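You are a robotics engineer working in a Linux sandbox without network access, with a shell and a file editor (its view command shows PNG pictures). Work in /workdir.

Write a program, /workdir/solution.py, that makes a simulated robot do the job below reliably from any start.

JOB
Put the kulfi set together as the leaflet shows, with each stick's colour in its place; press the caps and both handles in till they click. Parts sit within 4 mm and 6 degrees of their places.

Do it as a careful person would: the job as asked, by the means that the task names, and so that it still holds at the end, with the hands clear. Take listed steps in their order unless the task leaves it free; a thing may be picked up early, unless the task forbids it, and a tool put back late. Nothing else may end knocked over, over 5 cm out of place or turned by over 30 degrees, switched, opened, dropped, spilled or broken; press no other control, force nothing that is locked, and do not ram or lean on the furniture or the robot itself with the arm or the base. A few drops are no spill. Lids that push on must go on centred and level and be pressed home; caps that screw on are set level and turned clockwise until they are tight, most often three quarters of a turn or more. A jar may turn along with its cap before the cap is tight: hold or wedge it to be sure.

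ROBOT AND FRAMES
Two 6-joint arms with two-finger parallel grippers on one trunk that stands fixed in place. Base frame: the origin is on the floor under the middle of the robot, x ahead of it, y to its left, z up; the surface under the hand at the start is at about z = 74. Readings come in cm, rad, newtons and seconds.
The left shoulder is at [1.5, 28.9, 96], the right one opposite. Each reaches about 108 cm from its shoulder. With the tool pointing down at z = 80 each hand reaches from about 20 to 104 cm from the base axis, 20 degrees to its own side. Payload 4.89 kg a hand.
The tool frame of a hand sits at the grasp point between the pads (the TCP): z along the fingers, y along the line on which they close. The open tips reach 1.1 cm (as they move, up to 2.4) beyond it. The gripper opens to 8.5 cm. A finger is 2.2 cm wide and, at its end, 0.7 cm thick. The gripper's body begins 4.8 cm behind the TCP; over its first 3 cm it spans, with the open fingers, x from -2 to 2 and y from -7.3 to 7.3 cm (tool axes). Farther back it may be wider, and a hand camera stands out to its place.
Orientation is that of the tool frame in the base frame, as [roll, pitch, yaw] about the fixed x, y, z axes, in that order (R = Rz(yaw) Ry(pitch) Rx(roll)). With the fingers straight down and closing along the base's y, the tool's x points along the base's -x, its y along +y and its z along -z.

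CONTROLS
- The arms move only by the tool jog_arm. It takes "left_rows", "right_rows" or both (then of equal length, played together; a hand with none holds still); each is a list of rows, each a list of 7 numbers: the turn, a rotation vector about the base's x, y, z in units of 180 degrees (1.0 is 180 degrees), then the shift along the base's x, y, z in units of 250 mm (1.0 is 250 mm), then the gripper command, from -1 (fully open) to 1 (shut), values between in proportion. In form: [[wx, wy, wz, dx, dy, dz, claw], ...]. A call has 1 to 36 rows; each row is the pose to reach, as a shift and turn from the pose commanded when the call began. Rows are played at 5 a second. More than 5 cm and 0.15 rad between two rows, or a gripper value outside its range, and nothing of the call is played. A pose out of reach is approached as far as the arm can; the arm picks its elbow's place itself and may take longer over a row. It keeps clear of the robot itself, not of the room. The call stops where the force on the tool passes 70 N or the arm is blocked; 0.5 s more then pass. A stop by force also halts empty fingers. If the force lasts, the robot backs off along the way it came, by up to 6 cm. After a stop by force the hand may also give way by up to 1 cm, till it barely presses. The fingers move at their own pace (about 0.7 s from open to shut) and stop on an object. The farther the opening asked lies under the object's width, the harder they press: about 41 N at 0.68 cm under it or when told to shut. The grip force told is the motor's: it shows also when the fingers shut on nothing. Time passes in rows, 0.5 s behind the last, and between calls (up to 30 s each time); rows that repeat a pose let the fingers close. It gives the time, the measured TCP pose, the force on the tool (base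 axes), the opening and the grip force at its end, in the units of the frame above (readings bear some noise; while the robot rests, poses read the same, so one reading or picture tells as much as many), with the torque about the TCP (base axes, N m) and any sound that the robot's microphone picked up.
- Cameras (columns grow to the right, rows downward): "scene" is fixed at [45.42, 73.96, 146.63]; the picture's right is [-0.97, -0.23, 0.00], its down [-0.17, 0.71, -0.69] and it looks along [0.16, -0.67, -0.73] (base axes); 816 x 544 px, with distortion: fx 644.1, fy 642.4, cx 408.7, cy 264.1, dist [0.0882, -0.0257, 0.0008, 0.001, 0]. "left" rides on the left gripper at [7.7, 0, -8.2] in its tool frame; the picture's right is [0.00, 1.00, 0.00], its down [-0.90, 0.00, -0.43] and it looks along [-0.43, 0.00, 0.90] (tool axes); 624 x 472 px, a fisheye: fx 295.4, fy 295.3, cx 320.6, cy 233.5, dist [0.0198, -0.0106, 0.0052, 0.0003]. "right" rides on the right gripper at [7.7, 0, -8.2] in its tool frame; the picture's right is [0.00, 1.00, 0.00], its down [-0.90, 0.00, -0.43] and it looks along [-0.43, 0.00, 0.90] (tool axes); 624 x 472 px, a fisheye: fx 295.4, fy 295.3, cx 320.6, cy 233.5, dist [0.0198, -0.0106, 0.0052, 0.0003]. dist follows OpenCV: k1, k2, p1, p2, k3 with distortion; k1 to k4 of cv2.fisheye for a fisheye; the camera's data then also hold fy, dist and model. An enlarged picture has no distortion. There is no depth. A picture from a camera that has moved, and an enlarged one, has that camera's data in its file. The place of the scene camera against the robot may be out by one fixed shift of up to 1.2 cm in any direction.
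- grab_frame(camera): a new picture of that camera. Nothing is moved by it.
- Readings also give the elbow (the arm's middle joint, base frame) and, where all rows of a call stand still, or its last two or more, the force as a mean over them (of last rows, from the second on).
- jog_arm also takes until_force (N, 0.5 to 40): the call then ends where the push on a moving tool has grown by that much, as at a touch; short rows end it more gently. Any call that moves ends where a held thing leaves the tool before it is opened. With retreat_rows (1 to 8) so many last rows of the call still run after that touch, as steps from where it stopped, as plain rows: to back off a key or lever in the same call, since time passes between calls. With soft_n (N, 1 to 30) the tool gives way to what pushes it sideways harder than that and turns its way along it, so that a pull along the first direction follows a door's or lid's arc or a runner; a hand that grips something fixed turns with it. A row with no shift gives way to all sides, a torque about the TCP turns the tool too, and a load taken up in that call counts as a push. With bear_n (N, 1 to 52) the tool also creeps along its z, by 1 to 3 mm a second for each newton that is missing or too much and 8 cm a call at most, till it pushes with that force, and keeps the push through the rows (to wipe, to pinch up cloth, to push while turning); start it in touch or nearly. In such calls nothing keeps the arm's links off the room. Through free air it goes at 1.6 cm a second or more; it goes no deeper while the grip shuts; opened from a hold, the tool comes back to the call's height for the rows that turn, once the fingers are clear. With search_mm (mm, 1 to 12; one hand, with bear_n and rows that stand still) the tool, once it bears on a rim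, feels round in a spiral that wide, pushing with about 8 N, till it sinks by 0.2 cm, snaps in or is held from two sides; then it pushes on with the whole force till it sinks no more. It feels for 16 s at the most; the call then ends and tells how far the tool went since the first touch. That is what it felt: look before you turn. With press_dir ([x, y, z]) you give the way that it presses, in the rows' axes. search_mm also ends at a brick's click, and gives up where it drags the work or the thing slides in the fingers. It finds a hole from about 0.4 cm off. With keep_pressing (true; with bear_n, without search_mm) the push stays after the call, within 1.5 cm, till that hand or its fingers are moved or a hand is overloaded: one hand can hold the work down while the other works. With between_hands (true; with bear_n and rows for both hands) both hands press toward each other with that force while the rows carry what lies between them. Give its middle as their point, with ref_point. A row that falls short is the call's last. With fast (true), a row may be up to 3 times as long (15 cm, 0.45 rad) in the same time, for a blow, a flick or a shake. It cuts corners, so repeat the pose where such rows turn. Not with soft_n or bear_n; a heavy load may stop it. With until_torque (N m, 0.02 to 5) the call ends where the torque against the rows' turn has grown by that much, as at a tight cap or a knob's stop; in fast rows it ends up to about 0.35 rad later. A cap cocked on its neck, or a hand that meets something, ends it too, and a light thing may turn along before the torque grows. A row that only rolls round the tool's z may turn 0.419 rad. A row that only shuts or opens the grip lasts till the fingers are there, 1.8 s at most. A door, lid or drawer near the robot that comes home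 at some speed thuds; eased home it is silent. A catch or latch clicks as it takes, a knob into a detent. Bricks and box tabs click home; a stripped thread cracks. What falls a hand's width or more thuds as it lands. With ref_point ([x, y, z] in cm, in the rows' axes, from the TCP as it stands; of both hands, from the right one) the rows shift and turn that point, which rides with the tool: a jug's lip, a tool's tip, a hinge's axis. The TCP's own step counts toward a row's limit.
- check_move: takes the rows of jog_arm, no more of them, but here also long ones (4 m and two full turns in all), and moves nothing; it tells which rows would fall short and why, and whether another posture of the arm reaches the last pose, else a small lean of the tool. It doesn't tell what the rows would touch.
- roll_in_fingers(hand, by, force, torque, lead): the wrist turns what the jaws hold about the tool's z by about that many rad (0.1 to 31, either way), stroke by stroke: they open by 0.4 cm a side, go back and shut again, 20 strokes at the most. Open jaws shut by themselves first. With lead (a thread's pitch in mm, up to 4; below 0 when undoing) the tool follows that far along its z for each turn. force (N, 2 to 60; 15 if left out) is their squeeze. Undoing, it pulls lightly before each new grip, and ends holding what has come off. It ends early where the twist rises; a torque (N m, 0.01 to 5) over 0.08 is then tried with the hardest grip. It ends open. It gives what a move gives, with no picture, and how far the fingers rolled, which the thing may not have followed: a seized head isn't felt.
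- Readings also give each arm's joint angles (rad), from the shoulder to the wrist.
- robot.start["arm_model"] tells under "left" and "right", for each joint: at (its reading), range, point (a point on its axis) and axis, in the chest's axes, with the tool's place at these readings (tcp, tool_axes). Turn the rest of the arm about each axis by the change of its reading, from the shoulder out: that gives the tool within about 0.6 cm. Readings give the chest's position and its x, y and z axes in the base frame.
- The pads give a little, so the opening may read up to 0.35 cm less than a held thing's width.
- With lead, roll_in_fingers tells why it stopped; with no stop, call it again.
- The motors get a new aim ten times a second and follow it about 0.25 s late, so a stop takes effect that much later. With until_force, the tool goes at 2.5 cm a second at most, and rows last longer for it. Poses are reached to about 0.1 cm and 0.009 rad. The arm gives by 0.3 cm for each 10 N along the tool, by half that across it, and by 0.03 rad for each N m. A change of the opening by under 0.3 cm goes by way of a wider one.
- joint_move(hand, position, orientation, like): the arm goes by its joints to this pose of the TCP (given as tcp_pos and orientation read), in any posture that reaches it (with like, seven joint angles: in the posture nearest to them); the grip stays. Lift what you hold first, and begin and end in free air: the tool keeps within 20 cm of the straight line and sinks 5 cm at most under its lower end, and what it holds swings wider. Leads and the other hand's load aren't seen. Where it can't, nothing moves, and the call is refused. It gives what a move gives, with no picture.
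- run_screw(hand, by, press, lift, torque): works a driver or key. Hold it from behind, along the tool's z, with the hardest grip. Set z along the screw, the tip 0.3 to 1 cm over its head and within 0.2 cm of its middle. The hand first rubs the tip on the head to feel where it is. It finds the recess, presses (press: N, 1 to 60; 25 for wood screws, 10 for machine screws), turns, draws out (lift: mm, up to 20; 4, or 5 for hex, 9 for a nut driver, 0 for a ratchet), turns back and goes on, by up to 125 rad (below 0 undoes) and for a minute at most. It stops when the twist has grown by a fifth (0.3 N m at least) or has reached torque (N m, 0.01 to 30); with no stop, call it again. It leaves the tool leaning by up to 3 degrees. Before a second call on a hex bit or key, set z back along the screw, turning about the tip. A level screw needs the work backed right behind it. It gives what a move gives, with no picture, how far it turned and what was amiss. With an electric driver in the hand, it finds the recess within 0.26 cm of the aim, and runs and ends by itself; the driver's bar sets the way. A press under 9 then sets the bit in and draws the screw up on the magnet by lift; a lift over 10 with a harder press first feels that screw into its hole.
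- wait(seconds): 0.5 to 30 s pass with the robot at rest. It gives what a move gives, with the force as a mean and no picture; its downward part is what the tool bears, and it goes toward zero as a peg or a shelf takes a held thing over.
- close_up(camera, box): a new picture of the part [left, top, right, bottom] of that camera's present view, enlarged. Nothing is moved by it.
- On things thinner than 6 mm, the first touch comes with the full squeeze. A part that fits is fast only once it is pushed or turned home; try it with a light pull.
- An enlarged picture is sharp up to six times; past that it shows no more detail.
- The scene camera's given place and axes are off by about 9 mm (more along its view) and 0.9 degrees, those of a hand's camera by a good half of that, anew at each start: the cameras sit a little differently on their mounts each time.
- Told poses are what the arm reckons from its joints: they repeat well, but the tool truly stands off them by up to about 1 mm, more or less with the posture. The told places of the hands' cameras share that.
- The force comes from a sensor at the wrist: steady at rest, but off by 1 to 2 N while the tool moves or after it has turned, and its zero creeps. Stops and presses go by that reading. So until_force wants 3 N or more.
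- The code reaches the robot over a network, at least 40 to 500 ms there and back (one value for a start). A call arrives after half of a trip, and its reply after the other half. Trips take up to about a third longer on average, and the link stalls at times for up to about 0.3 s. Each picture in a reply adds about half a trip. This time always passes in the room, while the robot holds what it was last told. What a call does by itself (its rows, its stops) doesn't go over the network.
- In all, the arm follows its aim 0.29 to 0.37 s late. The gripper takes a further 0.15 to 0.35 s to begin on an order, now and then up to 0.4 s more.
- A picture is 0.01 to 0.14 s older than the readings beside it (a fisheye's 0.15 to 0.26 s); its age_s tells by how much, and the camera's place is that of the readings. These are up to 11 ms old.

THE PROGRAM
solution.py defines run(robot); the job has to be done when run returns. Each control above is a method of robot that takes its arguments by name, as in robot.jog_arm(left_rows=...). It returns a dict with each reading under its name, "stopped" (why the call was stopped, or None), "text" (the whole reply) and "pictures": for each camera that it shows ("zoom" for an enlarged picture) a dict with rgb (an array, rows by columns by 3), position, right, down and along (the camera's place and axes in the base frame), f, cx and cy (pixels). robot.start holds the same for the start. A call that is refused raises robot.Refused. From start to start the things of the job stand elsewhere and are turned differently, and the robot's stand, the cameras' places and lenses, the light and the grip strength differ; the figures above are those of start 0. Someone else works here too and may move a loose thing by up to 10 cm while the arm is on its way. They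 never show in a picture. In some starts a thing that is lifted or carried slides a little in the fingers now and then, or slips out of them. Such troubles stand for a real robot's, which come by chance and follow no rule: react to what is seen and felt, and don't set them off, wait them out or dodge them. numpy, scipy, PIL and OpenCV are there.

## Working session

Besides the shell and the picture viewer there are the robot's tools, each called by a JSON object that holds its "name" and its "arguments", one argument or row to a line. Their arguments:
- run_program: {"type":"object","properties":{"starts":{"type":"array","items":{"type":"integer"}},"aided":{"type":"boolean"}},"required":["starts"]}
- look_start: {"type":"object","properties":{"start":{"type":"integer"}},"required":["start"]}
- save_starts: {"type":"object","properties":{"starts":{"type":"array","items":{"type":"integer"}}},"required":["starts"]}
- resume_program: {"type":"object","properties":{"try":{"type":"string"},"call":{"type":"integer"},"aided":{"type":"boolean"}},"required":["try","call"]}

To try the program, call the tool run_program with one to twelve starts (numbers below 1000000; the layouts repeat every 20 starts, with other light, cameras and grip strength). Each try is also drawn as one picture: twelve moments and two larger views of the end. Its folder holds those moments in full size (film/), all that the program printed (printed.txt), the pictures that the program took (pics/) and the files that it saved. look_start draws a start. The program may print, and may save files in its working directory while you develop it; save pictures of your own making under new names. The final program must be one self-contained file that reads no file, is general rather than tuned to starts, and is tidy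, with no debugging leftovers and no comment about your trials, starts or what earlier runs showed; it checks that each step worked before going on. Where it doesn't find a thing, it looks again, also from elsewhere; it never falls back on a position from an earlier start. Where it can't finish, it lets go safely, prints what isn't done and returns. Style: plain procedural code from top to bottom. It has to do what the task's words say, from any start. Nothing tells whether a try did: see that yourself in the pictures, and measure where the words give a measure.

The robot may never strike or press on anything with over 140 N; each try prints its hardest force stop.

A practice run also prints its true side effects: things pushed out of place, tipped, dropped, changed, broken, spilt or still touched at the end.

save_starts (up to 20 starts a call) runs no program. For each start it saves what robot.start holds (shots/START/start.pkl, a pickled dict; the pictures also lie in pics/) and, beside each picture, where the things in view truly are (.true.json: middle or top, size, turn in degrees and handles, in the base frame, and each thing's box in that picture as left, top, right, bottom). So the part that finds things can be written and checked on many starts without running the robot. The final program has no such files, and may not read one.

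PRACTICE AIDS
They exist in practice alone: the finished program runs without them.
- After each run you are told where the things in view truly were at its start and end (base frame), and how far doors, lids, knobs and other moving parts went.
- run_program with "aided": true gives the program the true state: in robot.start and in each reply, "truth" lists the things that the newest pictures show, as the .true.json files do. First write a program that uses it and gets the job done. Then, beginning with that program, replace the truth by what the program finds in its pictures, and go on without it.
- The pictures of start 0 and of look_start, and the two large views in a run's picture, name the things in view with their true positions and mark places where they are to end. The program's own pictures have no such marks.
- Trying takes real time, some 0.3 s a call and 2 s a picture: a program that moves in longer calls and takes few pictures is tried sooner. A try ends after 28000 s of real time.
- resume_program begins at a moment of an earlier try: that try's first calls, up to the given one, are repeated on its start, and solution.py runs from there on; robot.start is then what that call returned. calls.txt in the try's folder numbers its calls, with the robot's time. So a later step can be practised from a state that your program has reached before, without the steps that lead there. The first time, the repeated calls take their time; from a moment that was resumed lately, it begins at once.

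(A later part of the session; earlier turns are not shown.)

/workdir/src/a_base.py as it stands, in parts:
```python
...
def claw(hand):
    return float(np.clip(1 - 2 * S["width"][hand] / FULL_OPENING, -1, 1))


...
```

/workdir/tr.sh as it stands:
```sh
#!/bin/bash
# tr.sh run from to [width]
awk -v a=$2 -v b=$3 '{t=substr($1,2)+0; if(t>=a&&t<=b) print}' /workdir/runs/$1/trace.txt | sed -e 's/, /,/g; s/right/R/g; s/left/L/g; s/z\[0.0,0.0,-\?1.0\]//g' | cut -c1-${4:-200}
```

View /workdir/v/a.jpg

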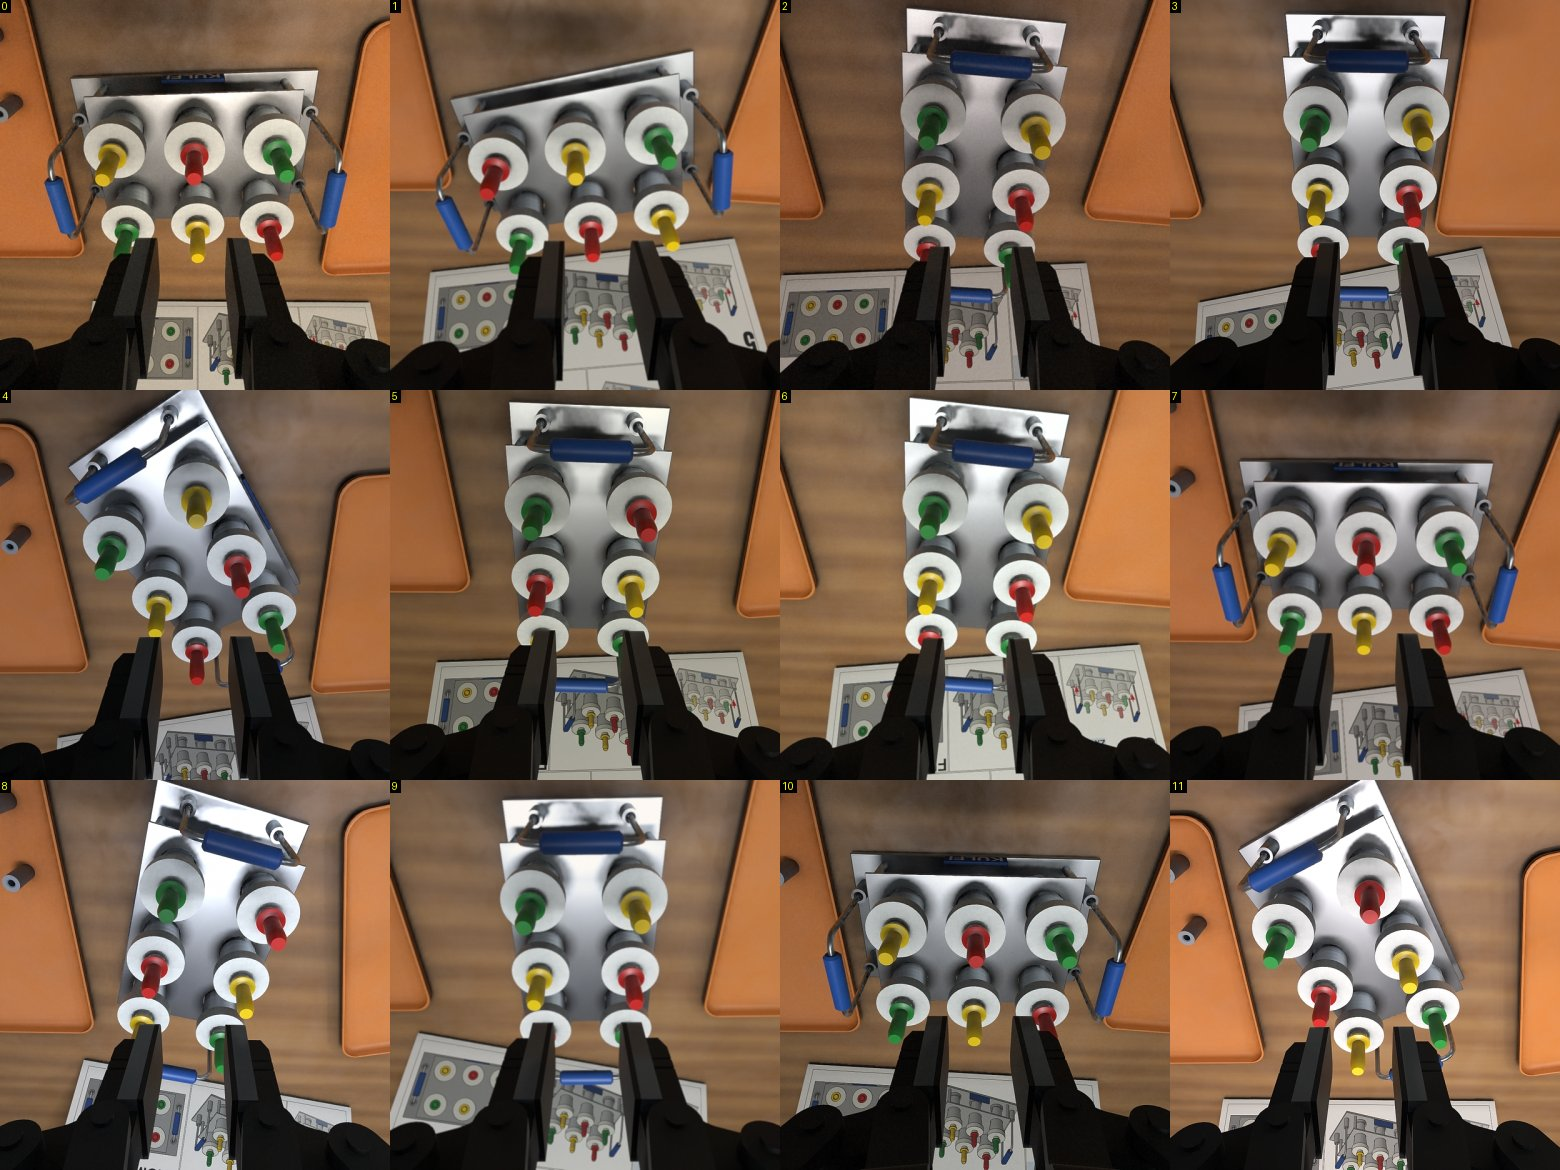

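```bash
cd /workdir; ./tr.sh 020_start26 985 1048 200; echo; ./tr.sh 020_start24 765 792 200; echo;  ./tr.sh 020_start25 790 822 200; echo; ./tr.sh 020_start26 296 330 200
```

```text
[991 #447] reach_in (R handle ([56.69,-37.0,86.97] )) -> True 
[993 #448] take (R handle handle ([56.69,-37.0,74.47] )) -> True {handle handle ([-0.04,-0.04,12.56] z[0.004,0.004,-1.0]) 1.36}
[995 #449] pick_up (R {handle ([56.68,-37.52,74.47] ) 0.65} {0.22 0.59 0.59 0.97 0.96 1.34 1.34 0.59 0.74 0.75 1.05 1.06 1.92 1.41 0.97 1.56 1.06 1.79 1.28 2.09 1.57 2.84 2.47 1.96 2.09 1.57 13.04}) -
[995 #449] get_part (handle None {0.22 0.59 0.59 0.97 0.96 1.34 1.34 0.59 0.74 0.75 1.05 1.06 1.92 1.41 0.97 1.56 1.06 1.79 1.28 2.09 1.57 2.84 2.47 1.96 2.09 1.57 13.04}) -> True 
[1000 #452] measure_hold (R (<pic 112>)) -> 0.88 {handle handle ([-0.05,-0.81,12.51] z[0.003,0.075,-0.997]) 1.36}
[1004 #454] measure_hold (R (<pic 113>)) -> 0.87 {handle handle ([-0.06,-0.87,12.47] z[0.003,0.076,-0.997]) 1.36}
[1004 #454] line_up (R 1 1.47) -> ([60.85,8.68,74.87] 1.47) 
[1014 #458] JOG R [60.87,8.72,87.49] F [-1.4,1.6,-0.6] o 1.36 ['heard: snap']
[1014 #458] insert (R [60.85,8.68,74.87] 1.47 True) -> True 
[1015 #459] JOG R [60.87,8.71,87.63] F [-1.1,0.7,0.5] o 1.36 ['heard: pop']
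[1018 #460] JOG R [60.89,8.68,87.51] F [-2.0,0.5,4.8] o 1.36 ['heard: snap']
[1020 #461] JOG R [60.89,8.67,87.49] F [-0.7,0.7,0.5] o 2.24 ['heard: pop']
[1022 #462] JOG R [60.86,8.68,87.52] F [-1.9,0.4,0.9] o 1.36 ['heard: snap']
[1027 #464] JOG R [60.87,8.67,87.5] F [-0.5,0.5,0.1] o 2.24 ['heard: pop']
[1029 #465] JOG R [60.86,8.68,87.53] F [-1.2,0.5,0.9] o 1.36 ['heard: snap']
[1033 #467] JOG R [60.86,8.68,87.5] F [-0.4,0.5,0.0] o 2.24 ['heard: pop']
[1035 #468] JOG R [60.85,8.69,87.54] F [-0.9,0.7,0.6] o 1.36 ['heard: snap']
[1040 #470] JOG R [60.86,8.69,87.51] F [-0.3,0.2,-0.2] o 2.24 ['heard: pop']
[1042 #471] JOG R [60.85,8.7,87.54] F [-0.8,1.1,0.6] o 1.36 ['heard: snap']

[767 #458] measure_hold (R (<pic 115>)) -> 0.88 {handle handle ([0.05,-0.99,12.44] z[-0.004,0.081,-0.997]) 1.36}
[769 #460] measure_hold (R (<pic 116>)) -> 0.91 {handle handle ([0.05,-0.97,12.45] z[-0.004,0.08,-0.997]) 1.36}
[769 #460] line_up (R 1 2.09) -> ([39.77,-6.37,74.83] 2.09) 
[777 #464] JOG R [39.73,-6.43,87.42] F [-1.2,1.6,-1.5] o 1.36 []
[779 #465] JOG R [39.69,-6.39,87.37] F [-3.4,0.0,8.0] o 1.36 ['heard: snap']
[779 #465] insert (R [39.77,-6.37,74.83] 2.09 True) -> True 
[783 #468] JOG R [39.68,-6.39,87.38] F [-0.2,0.3,0.7] o 2.32 ['heard: pop']
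[786 #470] JOG R [39.7,-6.38,87.39] F [-2.2,-1.1,8.4] o 1.36 ['heard: snap']
[790 #472] put_in (R 1) -> True 
[790 #473] shows_seated (<pic 117> handle 1) -> True 
[790 #473] fit_next (handle 1) -> True 

[793 #435] measure_hold (R (<pic 108>)) -> 0.83 {handle handle ([-0.04,-0.52,12.22] z[0.002,0.06,-0.998]) 1.36}
[796 #437] measure_hold (R (<pic 109>)) -> 0.77 {handle handle ([-0.05,-0.56,12.25] z[0.003,0.061,-0.998]) 1.36}
[796 #437] line_up (R 0 1.54) -> ([56.29,2.36,74.7] 1.55) 
[804 #441] JOG R [56.53,2.27,87.26] F [1.3,-3.3,0.5] o 1.36 ['heard: snap']
[804 #441] insert (R [56.29,2.36,74.7] 1.55 True) -> True 
[809 #444] JOG R [56.51,2.28,87.24] F [0.4,0.1,0.3] o 2.22 ['heard: pop']
[811 #445] JOG R [56.54,2.28,87.27] F [1.3,0.1,1.4] o 1.36 ['heard: snap']
[816 #448] put_in (R 0) -> True 
[816 #449] shows_seated (<pic 110> handle 0) -> True 
[816 #449] fit_next (handle 0) -> True 
[821 #451] look_again (R {handle ([51.37,-32.05,74.3] ) 0.62} [51.37,-32.05,85.8]) -> {handle ([51.11,-31.41,74.3] ) 0.83} 

[296 #130] hand_over ((0.00 0.00)) -> None 
[296 #130] get_part (mould None {0.02 0.38 0.75 1.12 1.54}) -> True 
[299 #133] measure_hold (R (<pic 37>)) -> 0.81 {mould mould ([-0.17,0.07,8.61] z[0.016,0.006,-1.0]) 3.92}
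[299 #133] line_up (R 5 0.74) -> ([65.75,12.1,74.87] 0.74) 
[311 #137] JOG R [65.75,12.01,83.94] F [0.1,0.1,-1.0] o 3.88 []
[311 #137] insert (R [65.75,12.1,74.87] 0.74 False) -> False 
[316 #141] measure_hold (R (<pic 39>)) -> 0.84 {mould mould ([-0.07,-0.31,8.43] z[0.002,0.049,-0.999]) 3.92}
[316 #141] line_up (R 5 0.61) -> ([65.78,12.1,74.87] 0.61) 
[329 #145] JOG R [65.84,12.01,83.37] F [-0.2,-0.2,0.9] o 3.88 []
[329 #145] insert (R [65.78,12.1,74.87] 0.61 True) -> True 
```

```bash
cd /workdir; ./tr.sh 020_start23 420 450 220; echo; ./tr.sh 020_start24 492 520 220; echo;  ./tr.sh 020_start25 465 495 220; echo; ./tr.sh 020_start28 540 580 220; echo; ./tr.sh 020_start29 430 470 220
```

```text
[421 #228] put_in (R 0) -> True 
[421 #229] shows_seated (<pic 57> cap 0) -> True 
[421 #229] fit_next (cap 0) -> True 
[425 #231] look_again (R {cap ([66.47,-10.26,73.95] ) 0.83} [66.47,-10.26,74.55]) -> {cap ([66.65,-10.26,73.95] ) 0.70} 
[431 #234] reach_in (R cap ([66.65,-10.26,76.4] )) -> True 
[433 #235] take (R cap cap ([66.65,-10.26,73.95] )) -> False None
[438 #240] look_again (R {cap ([66.65,-10.26,73.95] ) 0.70} [66.65,-10.26,74.55]) -> {cap ([73.3,-10.75,73.95] ) 0.79} 
[441 #242] look_again (R {cap ([73.3,-10.75,73.95] ) 0.79} [73.3,-10.75,74.55]) -> {cap ([73.31,-10.64,73.95] ) 0.78} 
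[447 #245] reach_in (R cap ([73.31,-10.64,76.4] )) -> True 
[449 #246] take (R cap cap ([73.31,-10.64,73.95] )) -> True {cap cap ([-0.03,-0.0,2.52] z[-0.005,0.0,-1.0]) 4.79}

[494 #283] look_again (R {cap ([67.57,-22.55,74.43] ) 0.83} [67.57,-22.55,75.03]) -> {cap ([67.61,-22.4,74.43] ) 0.80} 
[500 #286] reach_in (R cap ([67.61,-22.4,76.88] )) -> True 
[502 #287] take (R cap cap ([67.61,-22.4,74.43] )) -> False None
[507 #292] look_again (R {cap ([67.61,-22.4,74.43] ) 0.80} [67.61,-22.4,76.03]) -> {cap ([59.1,-22.64,74.43] ) 0.98} 
[510 #294] look_again (R {cap ([59.1,-22.64,74.43] ) 0.98} [59.1,-22.64,75.03]) -> {cap ([59.11,-22.66,74.43] ) 0.74} 
[516 #297] reach_in (R cap ([59.11,-22.66,76.88] )) -> True 
[517 #298] take (R cap cap ([59.11,-22.66,74.43] )) -> True {cap cap ([0.03,-0.0,2.47] z[-0.005,0.0,-1.0]) 4.83}
[519 #299] pick_up (R {cap ([67.57,-22.55,74.43] ) 0.83} {1.94 2.31 2.69 3.06 3.44 4.47 4.82 5.11 5.45 5.75}) -> True 
[519 #299] get_part (cap None {1.94 2.31 2.69 3.06 3.44 4.47 4.82 5.11 5.45 5.75}) -> True 

[468 #248] look_again (R {cap ([48.85,7.37,73.9] ) 0.86} [48.85,7.37,74.5]) -> {cap ([48.9,7.33,73.9] ) 0.77} 
[474 #251] reach_in (R cap ([48.9,7.33,76.35] )) -> True 
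[476 #252] take (R cap cap ([48.9,7.33,73.9] )) -> False None
[481 #257] look_again (R {cap ([48.9,7.33,73.9] ) 0.77} [48.9,7.33,74.5]) -> {cap ([45.5,0.37,73.9] ) 0.93} 
[483 #259] look_again (R {cap ([45.5,0.37,73.9] ) 0.93} [45.5,0.37,74.5]) -> {cap ([45.53,0.39,73.9] ) 0.81} 
[490 #262] reach_in (R cap ([45.53,0.39,76.35] )) -> True 
[492 #263] take (R cap cap ([45.53,0.39,73.9] )) -> True {cap cap ([0.05,-0.0,2.48] ) 4.84}
[493 #264] pick_up (R {cap ([48.85,7.37,73.9] ) 0.86} {1.94 2.32 2.69 3.07 3.44 4.47 4.83 5.09 5.44 5.76}) -> True 
[493 #264] get_part (cap None {1.94 2.32 2.69 3.07 3.44 4.47 4.83 5.09 5.44 5.76}) -> True 

[545 #266] look_again (R {cap ([76.48,-38.01,74.39] ) 0.81} [76.48,-38.01,75.99]) -> {cap ([76.58,-37.97,74.39] ) 0.82} 
[555 #270] reach_in (R boss ([76.58,-37.97,78.09] )) -> False 
[560 #275] look_again (R {cap ([76.58,-37.97,74.39] ) 0.82} [76.58,-37.97,75.99]) -> {cap ([76.52,-29.61,74.39] ) 0.93} 
[564 #277] look_again (R {cap ([76.52,-29.61,74.39] ) 0.93} [76.52,-29.61,74.99]) -> {cap ([76.59,-29.54,74.39] ) 0.84} 
[572 #280] reach_in (R cap ([76.59,-29.54,76.84] )) -> True 
[574 #281] take (R cap cap ([76.59,-29.54,74.39] )) -> True {cap cap ([0.01,-0.0,2.43] z[0.005,0.0,-1.0]) 4.84}
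[576 #282] pick_up (R {cap ([76.48,-38.01,74.39] ) 0.81} {1.94 2.32 2.69 3.07 3.44 4.47 4.82 5.10 5.45 5.76}) -> True 
[576 #282] get_part (cap None {1.94 2.32 2.69 3.07 3.44 4.47 4.82 5.10 5.45 5.76}) -> True 
[579 #285] measure_hold (R (<pic 70>)) -> 0.74 {cap cap ([-0.04,-0.0,2.47] z[0.004,-0.003,-1.0]) 4.84}
[579 #285] line_up (R 4 0.61) -> ([63.86,-1.25,83.19] 0.61) 

[432 #219] put_in (R 3) -> True 
[432 #220] shows_seated (<pic 57> cap 3) -> True 
[432 #220] fit_next (cap 3) -> True 
[437 #223] look_again (R {cap ([55.05,-3.16,73.92] ) 0.79} [55.05,-3.16,74.52]) -> None 
[437 #223] pick_up (R {cap ([55.05,-3.16,73.92] ) 0.79} {1.90 2.27 2.65 3.02 3.40 4.47 4.74 5.05 5.42 5.69}) -> False 
[440 #225] look_again (R {cap ([72.96,-25.62,74.32] ) 0.86} [72.96,-25.62,74.92]) -> {cap ([73.11,-25.45,74.32] ) 0.77} 
[447 #228] reach_in (R cap ([73.11,-25.45,76.77] )) -> True 
[449 #229] take (R cap cap ([73.11,-25.45,74.32] )) -> True {cap cap ([0.01,0.0,2.45] z[-0.005,-0.0,-1.0]) 4.79}
[451 #230] pick_up (R {cap ([72.96,-25.62,74.32] ) 0.86} {1.90 2.27 2.65 3.02 3.40 4.47 4.74 5.05 5.42 5.69}) -> True 
[451 #230] get_part (cap None {1.90 2.27 2.65 3.02 3.40 4.47 4.74 5.05 5.42 5.69}) -> True 
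[454 #233] measure_hold (R (<pic 62>)) -> 0.72 {cap cap ([-0.08,-0.1,2.48] z[-0.015,0.006,-1.0]) 4.79}
[454 #233] line_up (R 0 0.54) -> ([81.05,2.77,83.12] 0.54) 
[461 #235] JOG R [80.9,2.79,85.65] F [-0.3,0.3,2.1] o 4.79 ['heard: snap']
[462 #236] JOG R [80.92,2.79,85.6] F [-0.3,0.2,1.3] o 4.79 []
[462 #236] insert (R [81.05,2.77,83.12] 0.54 False) -> True 
[469 #240] put_in (R 0) -> True 
[469 #241] shows_seated (<pic 63> cap 0) -> True 
[469 #241] fit_next (cap 0) -> True 
```

```bash
cd /workdir; cat > dev/pops.py <<'E'
import re,sys,glob,numpy as np
for run in sys.argv[1:]:
  for d in sorted(glob.glob('/workdir/runs/%s_start*'%run)):
    cur=None
    for l in open(d+'/trace.txt'):
        v=[np.array(eval(m)) for m in re.findall(r'\[-?[\d.]+, -?[\d.]+, -?[\d.]+\]',l)]
        if ' take (right handle' in l and '-> True' in l: cur=dict(t0=v[-1],ev=[],F=None)
        if cur is None: continue
        if 'measure_hold' in l: cur['h']=v[-2:]
        if ' line_up ' in l and v: cur['aim']=v[0]; cur['yaw']=float(l.split()[-1].strip(')'))
        if 'JOG' in l and 'heard' in l:
            cur['ev'].append(re.search(r"heard: ([\w, ]+)",l).group(1)[0]+('o' if float(re.search(r' o ([\d.]+)',l).group(1))>1.6 else ''))
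            if cur['F'] is None: cur['F']=v[1]; cur['p']=v[0]
        if ' put_in ' in l:
            y=cur['yaw']; a=np.array([np.cos(y),np.sin(y),0]); b=np.array([-a[1],a[0],0]); F=cur['F']
            print(d[-11:],'roll %+.3f (was %+.2f) lean %+.3f'%(cur['h'][1][1],cur['t0'][1],cur['h'][1][0]),'F along %+.1f across %+.1f z %+.1f'%(F@a,F@b,F[2]),' '.join(cur['ev'])); cur=None
E
python dev/pops.py 016 020
```

```text
016_start11 roll -0.019 (was -0.00) lean -0.001 F along -1.2 across -0.7 z +7.5 s
016_start11 roll +0.051 (was +0.00) lean +0.002 F along +0.0 across -0.2 z +0.5 s
016_start14 roll +0.209 (was +0.15) lean -0.147 F along -0.4 across -0.2 z +0.4 s
016_start14 roll +0.078 (was +0.00) lean -0.005 F along -1.4 across -0.8 z +7.8 s
016_start15 roll -0.124 (was +0.01) lean -0.003 F along +0.4 across -0.4 z +0.1 s
016_start15 roll -0.056 (was +0.00) lean -0.001 F along -1.1 across -0.6 z +0.6 s
016_start30 roll +0.032 (was -0.01) lean -0.146 F along -0.5 across -0.3 z +0.0 s
016_start30 roll +0.042 (was +0.01) lean +0.001 F along +1.2 across -0.7 z +0.6 s
016_start37 roll +0.208 (was +0.15) lean -0.155 F along +0.3 across +1.7 z +0.1 s
016_start37 roll +0.065 (was +0.00) lean +0.006 F along +1.0 across +0.5 z +0.2 s
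016_start38 roll +0.060 (was -0.00) lean -0.001 F along +0.2 across -0.1 z +0.3 s
016_start38 roll -0.038 (was +0.00) lean +0.003 F along +0.1 across +3.4 z +5.9 s po s po s
016_start39 roll +0.070 (was -0.01) lean -0.003 F along +1.1 across +0.4 z +0.3 s
016_start39 roll +0.070 (was -0.00) lean +0.004 F along -0.7 across +0.1 z +0.2 s
/016_start6 roll -0.238 (was -0.30) lean -0.002 F along -0.0 across +0.5 z +0.3 s
/016_start6 roll +0.074 (was +0.00) lean +0.002 F along +0.5 across -0.1 z +0.6 s
020_start20 roll +0.046 (was +0.00) lean -0.010 F along -0.5 across -0.1 z -1.8 s
020_start20 roll +0.031 (was -0.01) lean +0.001 F along +0.3 across -1.5 z +0.4 s
020_start21 roll +0.062 (was +0.00) lean +0.004 F along +0.1 across -0.1 z -0.8 s
020_start21 roll +0.045 (was -0.00) lean -0.298 F along -0.3 across -0.3 z -0.1 s
020_start22 roll +0.047 (was +0.00) lean -0.148 F along +0.2 across +0.1 z -1.8 s
020_start22 roll +0.046 (was +0.00) lean -0.005 F along -1.6 across +0.6 z +0.8 s
020_start23 roll +0.133 (was +0.00) lean -0.003 F along +0.7 across +0.2 z -1.6 s
020_start23 roll +0.057 (was -0.00) lean +0.006 F along +0.7 across +3.6 z +6.6 s
020_start24 roll +0.076 (was +0.00) lean -0.003 F along -0.2 across -0.1 z +0.8 s
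020_start24 roll +0.080 (was +0.01) lean -0.004 F along +1.7 across +3.0 z +8.0 s po s
020_start25 roll +0.061 (was +0.00) lean +0.003 F along -3.3 across -1.4 z +0.5 s po s
020_start25 roll -0.096 (was -0.15) lean +0.003 F along +0.1 across +0.0 z +0.4 s
020_start26 roll -0.227 (was -0.29) lean +0.002 F along -0.1 across +2.5 z +0.6 s
020_start26 roll +0.076 (was +0.00) lean +0.003 F along +1.5 across +1.6 z -0.6 s p s po s po s po s po s
020_start27 roll +0.056 (was -0.01) lean +0.002 F along -0.3 across +0.5 z +0.6 s
020_start27 roll +0.065 (was +0.00) lean -0.001 F along -0.5 across -0.9 z +0.6 s
020_start28 roll +0.077 (was +0.00) lean -0.010 F along -0.2 across -0.3 z -1.7 s
020_start28 roll +0.067 (was -0.00) lean -0.002 F along +0.2 across -0.1 z +0.7 s
020_start29 roll -0.241 (was -0.29) lean -0.146 F along +2.9 across +1.2 z -0.8 s
020_start29 roll +0.056 (was -0.00) lean -0.003 F along +2.1 across +0.5 z -0.2 s
020_start32 roll +0.073 (was -0.00) lean -0.002 F along -0.9 across -1.0 z +0.9 s
020_start32 roll +0.073 (was +0.00) lean +0.006 F along -1.0 across -0.6 z -0.2 s
020_start33 roll +0.063 (was -0.00) lean +0.002 F along +2.7 across +0.1 z -0.3 s
020_start33 roll +0.037 (was -0.01) lean +0.001 F along +4.8 across +3.6 z +0.2 s
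```

```bash
cd /workdir; sed -n 450,473p runs/020_start26/calls.txt; cat > solution.py <<'E'
import numpy as np
from scipy.spatial.transform import Rotation
def run(robot):
    r=robot.start; claw=[1-2*0.27/8.5]
    def show(tag,r):
        print('%-10s'%tag,r['right_tcp_pos'],'F',r['right_ft_force'],'T',r['right_torque'],'o',r['right_opening'],r.get('heard') or '',(r['stopped'] or '')[:40])
    def step(d,tag,n=3,**k):
        r=robot.jog_arm(right_rows=[[0,0,0,*(np.array(d)/25).tolist(),claw[0]]]*n,**k); show(tag,r); return r
    show('start',r); print(r['right_orientation'])
    step([0,0,0],'still')
    for k in range(9): step([0,0,-0.06],'down')
    for k in range(14):
        r=step([0,0,0.06],'up')
        if 'pop' in str(r.get('heard')): break
    for k in range(2): step([0,0,0.06],'up')
    for k in range(9): step([0,0,-0.06],'down')
    claw[0]=1-2*2.3/8.5
    step([0,0,0],'open'); show('wait',robot.wait(seconds=2))
    robot.grab_frame(camera='right')
E
```

```text
450 999.5 s jog_arm
451 1000.0 s close_up
452 1000.8 s close_up
453 1003.5 s jog_arm
454 1004.0 s close_up
455 1006.4 s jog_arm
456 1009.5 s jog_arm
457 1011.5 s jog_arm
458 1013.9 s jog_arm
459 1015.4 s jog_arm
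460 1017.5 s jog_arm
461 1019.9 s jog_arm
462 1021.8 s jog_arm
463 1024.1 s jog_arm
464 1026.6 s jog_arm
465 1028.7 s jog_arm
466 1030.9 s jog_arm
467 1033.4 s jog_arm
468 1035.3 s jog_arm
469 1037.5 s jog_arm
470 1039.8 s jog_arm
471 1041.7 s jog_arm
472 1043.8 s jog_arm
473 1046.5 s jog_arm
```

{"name": "resume_program", "arguments": {
  "try": "020_start26",
  "call": 458
}}

```text
start 26: the program ran to its end; ended at 1071 s after 32 calls; force stops 0; side effects: none; picture: runs/021_start26/film.png
truly, at the start (base frame, cm): kulfi stand middle [71.6, 7.6, 76.8], turned 175.0 degrees; kulfi mould middle [56.0, 44.2, 79.0], turned -95.0 degrees; kulfi stick middle [59.6, -21.1, 79.7], turned -90.0 degrees; kulfi mould middle [55.2, 35.2, 79.0], turned -95.0 degrees; kulfi stick middle [53.1, -15.4, 79.7], turned -90.0 degrees; kulfi mould middle [54.4, 26.3, 79.0], turned -95.0 degrees; kulfi stick middle [53.2, -26.5, 79.7], turned -90.0 degrees; kulfi mould middle [66.0, 43.3, 79.0], turned -95.0 degrees; kulfi stick middle [59.6, -15.4, 79.7], turned -90.0 degrees; kulfi mould middle [65.2, 34.3, 79.0], turned -95.0 degrees; kulfi stick middle [53.2, -21.0, 79.7], turned -90.0 degrees; kulfi mould middle [64.4, 25.3, 79.0], turned -95.0 degrees; kulfi stick middle [59.6, -26.6, 79.7], turned -90.0 degrees; mould cap middle [86.9, -40.8, 75.0], turned -35.0 degrees; mould cap middle [67.7, -24.0, 75.4], turned -170.0 degrees; mould cap middle [70.0, -32.7, 75.4], turned 143.0 degrees
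truly, at the end (base frame, cm): kulfi stand middle [71.6, 7.6, 76.8], turned 175.0 degrees; kulfi mould middle [71.3, 3.8, 79.4], turned -134.0 degrees; kulfi stick middle [72.0, 11.3, 83.5], turned -72.0 degrees; kulfi mould middle [77.7, 3.3, 79.4], turned -150.0 degrees; kulfi stick middle [65.6, 12.0, 83.5], turned -77.0 degrees; kulfi mould middle [64.9, 4.4, 79.4], turned -155.0 degrees; kulfi stick middle [64.9, 4.4, 83.5], turned -114.0 degrees; kulfi mould middle [78.4, 10.9, 79.4], turned -136.0 degrees; kulfi stick middle [78.4, 10.9, 83.5], turned -80.0 degrees; kulfi mould middle [72.0, 11.4, 79.4], turned -144.0 degrees; kulfi stick middle [77.6, 3.3, 83.5], turned -82.0 degrees; kulfi mould middle [65.6, 12.0, 79.4], turned -159.0 degrees; kulfi stick middle [71.3, 3.8, 83.5], turned -86.0 degrees; mould cap middle [78.4, 10.9, 84.2], turned -1.0 degrees; mould cap middle [71.3, 3.8, 84.2], turned -92.0 degrees; mould cap middle [65.6, 12.0, 84.2], turned -152.0 degrees
.6, 0.5] T [0.0, -0.04, 0.01] o 1.36 pop 
down       [60.92, 8.65, 87.59] F [-1.7, 1.7, 2.3] T [0.05, -0.01, 0.05] o 1.36  
down       [60.91, 8.66, 87.59] F [-1.7, 1.3, 2.8] T [-0.02, -0.08, 0.05] o 1.36  
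down       [60.9, 8.69, 87.49] F [-2.3, 1.8, 3.1] T [-0.08, -0.06, 0.05] o 1.36 snap 
down       [60.89, 8.69, 87.49] F [-2.0, 0.7, 5.2] T [-0.05, -0.07, 0.06] o 1.36  
down       [60.89, 8.69, 87.49] F [-1.9, 0.8, 5.0] T [-0.06, -0.07, 0.06] o 1.36  
down       [60.89, 8.7, 87.49] F [-2.2, 0.5, 6.8] T [-0.08, -0.05, 0.06] o 1.36  
down       [60.89, 8.7, 87.49] F [-2.4, 0.8, 7.1] T [-0.13, -0.09, 0.05] o 1.36  
down       [60.9, 8.7, 87.49] F [-2.7, 0.3, 9.1] T [-0.11, -0.06, 0.06] o 1.36  
down       [60.9, 8.7, 87.49] F [-3.0, 0.1, 11.3] T [-0.14, -0.02, 0.05] o 1.36  
up         [60.9, 8.7, 87.49] F [-2.7, 0.1, 8.9] T [-0.1, -0.06, 0.06] o 1.36  
up         [60.9, 8.7, 87.49] F [-2.9, 0.2, 9.0] T [-0.09, -0.08, 0.06] o 1.36  
up         [60.9, 8.7, 87.49] F [-2.3, 0.4, 6.9] T [-0.08, -0.1, 0.05] o 1.36  
up         [60.9, 8.7, 87.49] F [-2.3, 0.3, 7.0] T [-0.07, -0.11, 0.05] o 1.36  
up         [60.9, 8.7, 87.49] F [-1.7, 0.6, 4.7] T [-0.06, -0.07, 0.05] o 1.36  
up         [60.89, 8.7, 87.49] F [-1.2, 1.1, 2.7] T [-0.05, -0.09, 0.06] o 1.36  
up         [60.89, 8.7, 87.49] F [-1.2, 1.0, 2.5] T [-0.06, -0.07, 0.04] o 1.36  
up         [60.89, 8.69, 87.47] F [-1.1, 0.7, -0.1] T [-0.08, -0.12, 0.01] o 1.36 pop 
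up         [60.91, 8.65, 87.61] F [-1.6, 0.7, 0.0] T [0.05, -0.05, 0.07] o 1.36  
up         [60.9, 8.66, 87.6] F [-1.3, 0.3, 0.1] T [0.09, -0.05, 0.05] o 1.36  
down       [60.91, 8.66, 87.6] F [-1.5, 0.4, 0.2] T [0.06, -0.1, 0.05] o 1.36  
down       [60.9, 8.67, 87.58] F [-1.1, 0.1, 2.0] T [0.05, -0.07, 0.02] o 1.36  
down       [60.9, 8.67, 87.58] F [-1.0, 0.1, 2.1] T [0.06, -0.08, 0.02] o 1.36  
down       [60.86, 8.69, 87.5] F [-1.4, 1.2, 3.0] T [-0.08, -0.06, 0.06] o 1.36 snap 
down       [60.86, 8.69, 87.5] F [-1.3, 1.2, 3.1] T [-0.07, -0.04, 0.06] o 1.36  
down       [60.87, 8.68, 87.5] F [-2.0, 2.5, 4.8] T [-0.1, 0.0, 0.04] o 1.36  
down       [60.86, 8.69, 87.5] F [-1.4, 0.2, 7.0] T [-0.11, 0.0, 0.05] o 1.36  
down       [60.86, 8.69, 87.5] F [-1.5, 0.3, 6.9] T [-0.12, 0.0, 0.05] o 1.36  
down       [60.87, 8.69, 87.5] F [-2.8, 1.8, 9.0] T [-0.1, 0.01, 0.03] o 1.36  
open       [60.86, 8.68, 87.48] F [-0.3, 0.2, -0.2] T [-0.03, -0.06, 0.0] o 2.32 pop 
wait       [60.86, 8.68, 87.47] F [-0.3, 0.1, -0.1] T [-0.03, -0.04, 0.0] o 2.32
```

```bash
cd /workdir; head -14 runs/021_start26/printed.txt | cut -c1-120; cat > solution.py <<'E'
import numpy as np
def run(robot):
    r=robot.start; claw=[1-2*0.27/8.5]
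    def show(tag,r):
        print('%-5s'%tag,*r['right_tcp_pos'],'F',*r['right_ft_force'],'T',*r['right_torque'],r['right_opening'],r.get('heard') or '')
    def step(d,tag,n=3,w=(0,0,0),**k):
        r=robot.jog_arm(right_rows=[[*(np.array(w)/np.pi).tolist(),*(np.array(d)/25).tolist(),claw[0]]]*n,**k); show(tag,r); return r
    step([0,0,-0.2],'down')
    for k in range(4): step([-0.08,0,0],'-x')
    for k in range(14):
        r=step([0,0,0.08],'up')
        if 'pop' in str(r.get('heard')): break
    step([0,0,-0.08*(k+1)],'down')
    for k in range(4): step([-0.08,0,0],'-x')
    for k in range(14):
        r=step([0,0,0.08],'up')
        if 'pop' in str(r.get('heard')): break
    step([0,0,-0.08*(k+1)],'down')
    claw[0]=1-2*2.3/8.5
    step([0,0,0],'open')
E
```

```text
start      [60.86, 8.71, 87.5] F [-1.4, 1.6, -0.6] T [-0.08, -0.12, 0.03] o 1.36 snap stopped in row 8 (right hand): the
[3.07, -0.005, -1.674]
still      [60.88, 8.71, 87.6] F [-1.0, 0.6, 0.5] T [0.0, -0.04, 0.01] o 1.36 pop 
down       [60.92, 8.65, 87.59] F [-1.7, 1.7, 2.3] T [0.05, -0.01, 0.05] o 1.36  
down       [60.91, 8.66, 87.59] F [-1.7, 1.3, 2.8] T [-0.02, -0.08, 0.05] o 1.36  
down       [60.9, 8.69, 87.49] F [-2.3, 1.8, 3.1] T [-0.08, -0.06, 0.05] o 1.36 snap 
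down       [60.89, 8.69, 87.49] F [-2.0, 0.7, 5.2] T [-0.05, -0.07, 0.06] o 1.36  
down       [60.89, 8.69, 87.49] F [-1.9, 0.8, 5.0] T [-0.06, -0.07, 0.06] o 1.36  
down       [60.89, 8.7, 87.49] F [-2.2, 0.5, 6.8] T [-0.08, -0.05, 0.06] o 1.36  
down       [60.89, 8.7, 87.49] F [-2.4, 0.8, 7.1] T [-0.13, -0.09, 0.05] o 1.36  
down       [60.9, 8.7, 87.49] F [-2.7, 0.3, 9.1] T [-0.11, -0.06, 0.06] o 1.36  
down       [60.9, 8.7, 87.49] F [-3.0, 0.1, 11.3] T [-0.14, -0.02, 0.05] o 1.36  
up         [60.9, 8.7, 87.49] F [-2.7, 0.1, 8.9] T [-0.1, -0.06, 0.06] o 1.36  
up         [60.9, 8.7, 87.49] F [-2.9, 0.2, 9.0] T [-0.09, -0.08, 0.06] o 1.36  
```

{"name": "resume_program", "arguments": {
  "try": "020_start26",
  "call": 458
}}

```text
start 26: the program ran to its end; ended at 1044 s after 17 calls; force stops 0; side effects: none; picture: runs/022_start26/film.png
truly, at the start (base frame, cm): kulfi stand middle [71.6, 7.6, 76.8], turned 175.0 degrees; kulfi mould middle [56.0, 44.2, 79.0], turned -95.0 degrees; kulfi stick middle [59.6, -21.1, 79.7], turned -90.0 degrees; kulfi mould middle [55.2, 35.2, 79.0], turned -95.0 degrees; kulfi stick middle [53.1, -15.4, 79.7], turned -90.0 degrees; kulfi mould middle [54.4, 26.3, 79.0], turned -95.0 degrees; kulfi stick middle [53.2, -26.5, 79.7], turned -90.0 degrees; kulfi mould middle [66.0, 43.3, 79.0], turned -95.0 degrees; kulfi stick middle [59.6, -15.4, 79.7], turned -90.0 degrees; kulfi mould middle [65.2, 34.3, 79.0], turned -95.0 degrees; kulfi stick middle [53.2, -21.0, 79.7], turned -90.0 degrees; kulfi mould middle [64.4, 25.3, 79.0], turned -95.0 degrees; kulfi stick middle [59.6, -26.6, 79.7], turned -90.0 degrees; mould cap middle [86.9, -40.8, 75.0], turned -35.0 degrees; mould cap middle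 [67.7, -24.0, 75.4], turned -170.0 degrees; mould cap middle [70.0, -32.7, 75.4], turned 143.0 degrees
truly, at the end (base frame, cm): kulfi stand middle [71.5, 7.6, 76.8], turned 175.0 degrees; kulfi mould middle [71.2, 3.8, 79.4], turned -134.0 degrees; kulfi stick middle [71.8, 11.3, 83.5], turned -72.0 degrees; kulfi mould middle [77.5, 3.4, 79.4], turned -150.0 degrees; kulfi stick middle [65.4, 12.0, 83.5], turned -76.0 degrees; kulfi mould middle [64.8, 4.4, 79.4], turned -155.0 degrees; kulfi stick middle [64.8, 4.4, 83.5], turned -114.0 degrees; kulfi mould middle [78.2, 10.9, 79.4], turned -136.0 degrees; kulfi stick middle [78.2, 10.9, 83.5], turned -80.0 degrees; kulfi mould middle [71.8, 11.4, 79.4], turned -144.0 degrees; kulfi stick middle [77.5, 3.3, 83.5], turned -81.0 degrees; kulfi mould middle [65.4, 12.0, 79.4], turned -159.0 degrees; kulfi stick middle [71.2, 3.8, 83.5], turned -86.0 degrees; mould cap middle [78.2, 10.9, 84.2], turned 0.0 degrees; mould cap middle [71.2, 3.8, 84.2], turned -91.0 degrees; mould cap middle [65.4, 12.0, 84.2], turned -152.0 degrees
down  60.88 8.68 87.49 F -2.4 1.1 2.9 T -0.02 -0.02 0.07 1.36 
-x    60.84 8.69 87.49 F 1.0 2.8 2.0 T 0.0 0.0 0.07 1.36 
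-x    60.84 8.69 87.49 F 1.3 2.6 2.2 T -0.03 -0.07 0.06 1.36 
-x    60.83 8.69 87.49 F 4.3 4.9 1.4 T -0.05 -0.05 0.08 1.36 
-x    60.78 8.7 87.51 F 7.6 3.8 1.2 T 0.01 -0.12 0.12 1.36 
up    60.62 8.67 87.47 F 1.5 1.2 2.6 T -0.02 -0.04 0.15 1.36 
up    60.58 8.64 87.47 F 1.2 1.3 0.1 T 0.0 -0.07 0.17 1.36 
up    60.58 8.64 87.51 F 0.7 1.4 -2.0 T -0.01 0.0 0.12 1.36 
up    60.59 8.63 87.69 F -0.5 0.5 -0.5 T -0.07 -0.02 0.11 1.36 pop
down  60.7 8.67 87.49 F 2.2 1.0 2.6 T -0.08 -0.02 0.15 1.36 snap
-x    60.69 8.67 87.49 F 6.2 2.0 1.2 T -0.03 -0.07 0.17 1.36 
-x    60.68 8.67 87.49 F 6.0 2.1 1.2 T -0.02 -0.11 0.16 1.36 
-x    60.33 8.67 87.43 F 0.6 0.4 1.9 T -0.04 -0.14 0.24 1.36 pop
-x    60.36 8.66 87.44 F 2.9 2.1 2.3 T -0.05 -0.09 0.24 1.36 snap
up    60.31 8.63 87.45 F 1.5 1.5 0.4 T 0.01 -0.06 0.27 1.36 pop
down  60.34 8.63 87.45 F 1.3 1.3 2.7 T -0.07 0.02 0.26 1.36 snap
open  60.24 8.59 87.35 F 0.0 0.2 0.2 T -0.02 -0.02 -0.02 2.32 pop
```

```bash
cd /workdir; cat > solution.py <<'E'
import numpy as np
def run(robot):
    r=robot.start; claw=[1-2*0.27/8.5]
    def show(tag,r):
        print('%-5s'%tag,*r['right_tcp_pos'],'F',*r['right_ft_force'],'T',*r['right_torque'],r['right_opening'],r.get('heard') or '')
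    def step(d,tag,n=3,ramp=False,w=(0,0,0),**k):
        r=robot.jog_arm(right_rows=[[*(np.array(w)/np.pi).tolist(),*(np.array(d)/25*((i+1)/n if ramp else 1)).tolist(),claw[0]] for i in range(n)],**k); show(tag,r); return r
    step([0,0,0],'still'); step([0,0,0],'bear',5,bear_n=6,press_dir=[0,0,-1])
    claw[0]=1-2*2.3/8.5
    step([0,0,0],'open')
    step([0,0,4],'up',4,True); robot.grab_frame(camera='right')
    claw[0]=1.0
    step([0,0,0],'shut')
    step([0,0,-1.4],'near',3,True)
    step([0,0,-1.2],'touch',12,True,until_force=4)
    step([0,0,0],'bear',5,bear_n=8,press_dir=[0,0,-1])
    step([0,0,1.0],'up',5,True)
    step([0,0,3],'up',3,True); show('wait',robot.wait(seconds=3))
    claw[0]=1-2*2.3/8.5
    step([0,0,0],'open'); robot.grab_frame(camera='right')
E
```

```text
(no output)
```

{"name": "resume_program", "arguments": {
  "try": "020_start26",
  "call": 458
}}

```text
start 26: the program ran to its end; ended at 1043 s after 14 calls; force stops 0; side effects: none; picture: runs/023_start26/film.png
truly, at the start (base frame, cm): kulfi stand middle [71.6, 7.6, 76.8], turned 175.0 degrees; kulfi mould middle [56.0, 44.2, 79.0], turned -95.0 degrees; kulfi stick middle [59.6, -21.1, 79.7], turned -90.0 degrees; kulfi mould middle [55.2, 35.2, 79.0], turned -95.0 degrees; kulfi stick middle [53.1, -15.4, 79.7], turned -90.0 degrees; kulfi mould middle [54.4, 26.3, 79.0], turned -95.0 degrees; kulfi stick middle [53.2, -26.5, 79.7], turned -90.0 degrees; kulfi mould middle [66.0, 43.3, 79.0], turned -95.0 degrees; kulfi stick middle [59.6, -15.4, 79.7], turned -90.0 degrees; kulfi mould middle [65.2, 34.3, 79.0], turned -95.0 degrees; kulfi stick middle [53.2, -21.0, 79.7], turned -90.0 degrees; kulfi mould middle [64.4, 25.3, 79.0], turned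 -95.0 degrees; kulfi stick middle [59.6, -26.6, 79.7], turned -90.0 degrees; mould cap middle [86.9, -40.8, 75.0], turned -35.0 degrees; mould cap middle [67.7, -24.0, 75.4], turned -170.0 degrees; mould cap middle [70.0, -32.7, 75.4], turned 143.0 degrees
truly, at the end (base frame, cm): kulfi stand middle [71.6, 7.6, 76.8], turned 175.0 degrees; kulfi mould middle [71.3, 3.8, 79.4], turned -134.0 degrees; kulfi stick middle [72.0, 11.3, 83.5], turned -72.0 degrees; kulfi mould middle [77.7, 3.3, 79.4], turned -150.0 degrees; kulfi stick middle [65.6, 12.0, 83.5], turned -77.0 degrees; kulfi mould middle [64.9, 4.5, 79.4], turned -155.0 degrees; kulfi stick middle [64.9, 4.4, 83.5], turned -114.0 degrees; kulfi mould middle [78.4, 10.9, 79.4], turned -136.0 degrees; kulfi stick middle [78.4, 10.9, 83.5], turned -80.0 degrees; kulfi mould middle [72.0, 11.4, 79.4], turned -144.0 degrees; kulfi stick middle [77.6, 3.3, 83.5], turned -82.0 degrees; kulfi mould middle [65.6, 12.0, 79.4], turned -159.0 degrees; kulfi stick middle [71.3, 3.8, 83.5], turned -86.0 degrees; mould cap middle [78.4, 10.9, 84.2], turned -1.0 degrees; mould cap middle [71.3, 3.8, 84.2], turned -92.0 degrees; mould cap middle [65.6, 12.0, 84.2], turned -152.0 degrees
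still 60.88 8.71 87.6 F -1.1 0.8 0.4 T -0.05 -0.05 0.02 1.36 pop
bear  60.89 8.7 87.51 F -2.2 0.2 4.7 T -0.03 -0.01 0.06 1.36 snap
open  60.89 8.69 87.49 F -0.7 0.6 0.3 T -0.09 -0.12 0.0 2.32 pop
up    60.86 8.67 91.28 F -0.8 0.0 -0.2 T 0.0 -0.14 -0.01 2.32 
shut  60.87 8.68 91.27 F -0.8 0.1 -0.3 T -0.01 -0.12 -0.02 0.0 
near  60.9 8.68 89.82 F -0.3 0.1 -0.2 T -0.01 -0.06 -0.01 0.0 
touch 60.91 8.68 89.48 F 0.3 0.0 1.6 T -0.03 0.05 0.0 0.0 snap
bear  60.9 8.68 89.45 F 1.6 0.8 6.7 T 0.01 0.03 0.0 0.0 
up    60.84 8.65 90.14 F 0.5 0.1 -0.1 T -0.01 0.09 0.01 0.0 
up    60.85 8.64 93.1 F -0.2 0.1 -0.2 T -0.01 -0.02 -0.01 0.0 
wait  60.86 8.64 93.09 F -0.1 -0.1 -0.6 T 0.01 -0.01 -0.02 0.0 
open  60.86 8.64 93.09 F -0.1 0.0 -0.7 T -0.01 0.01 -0.01 2.28
```

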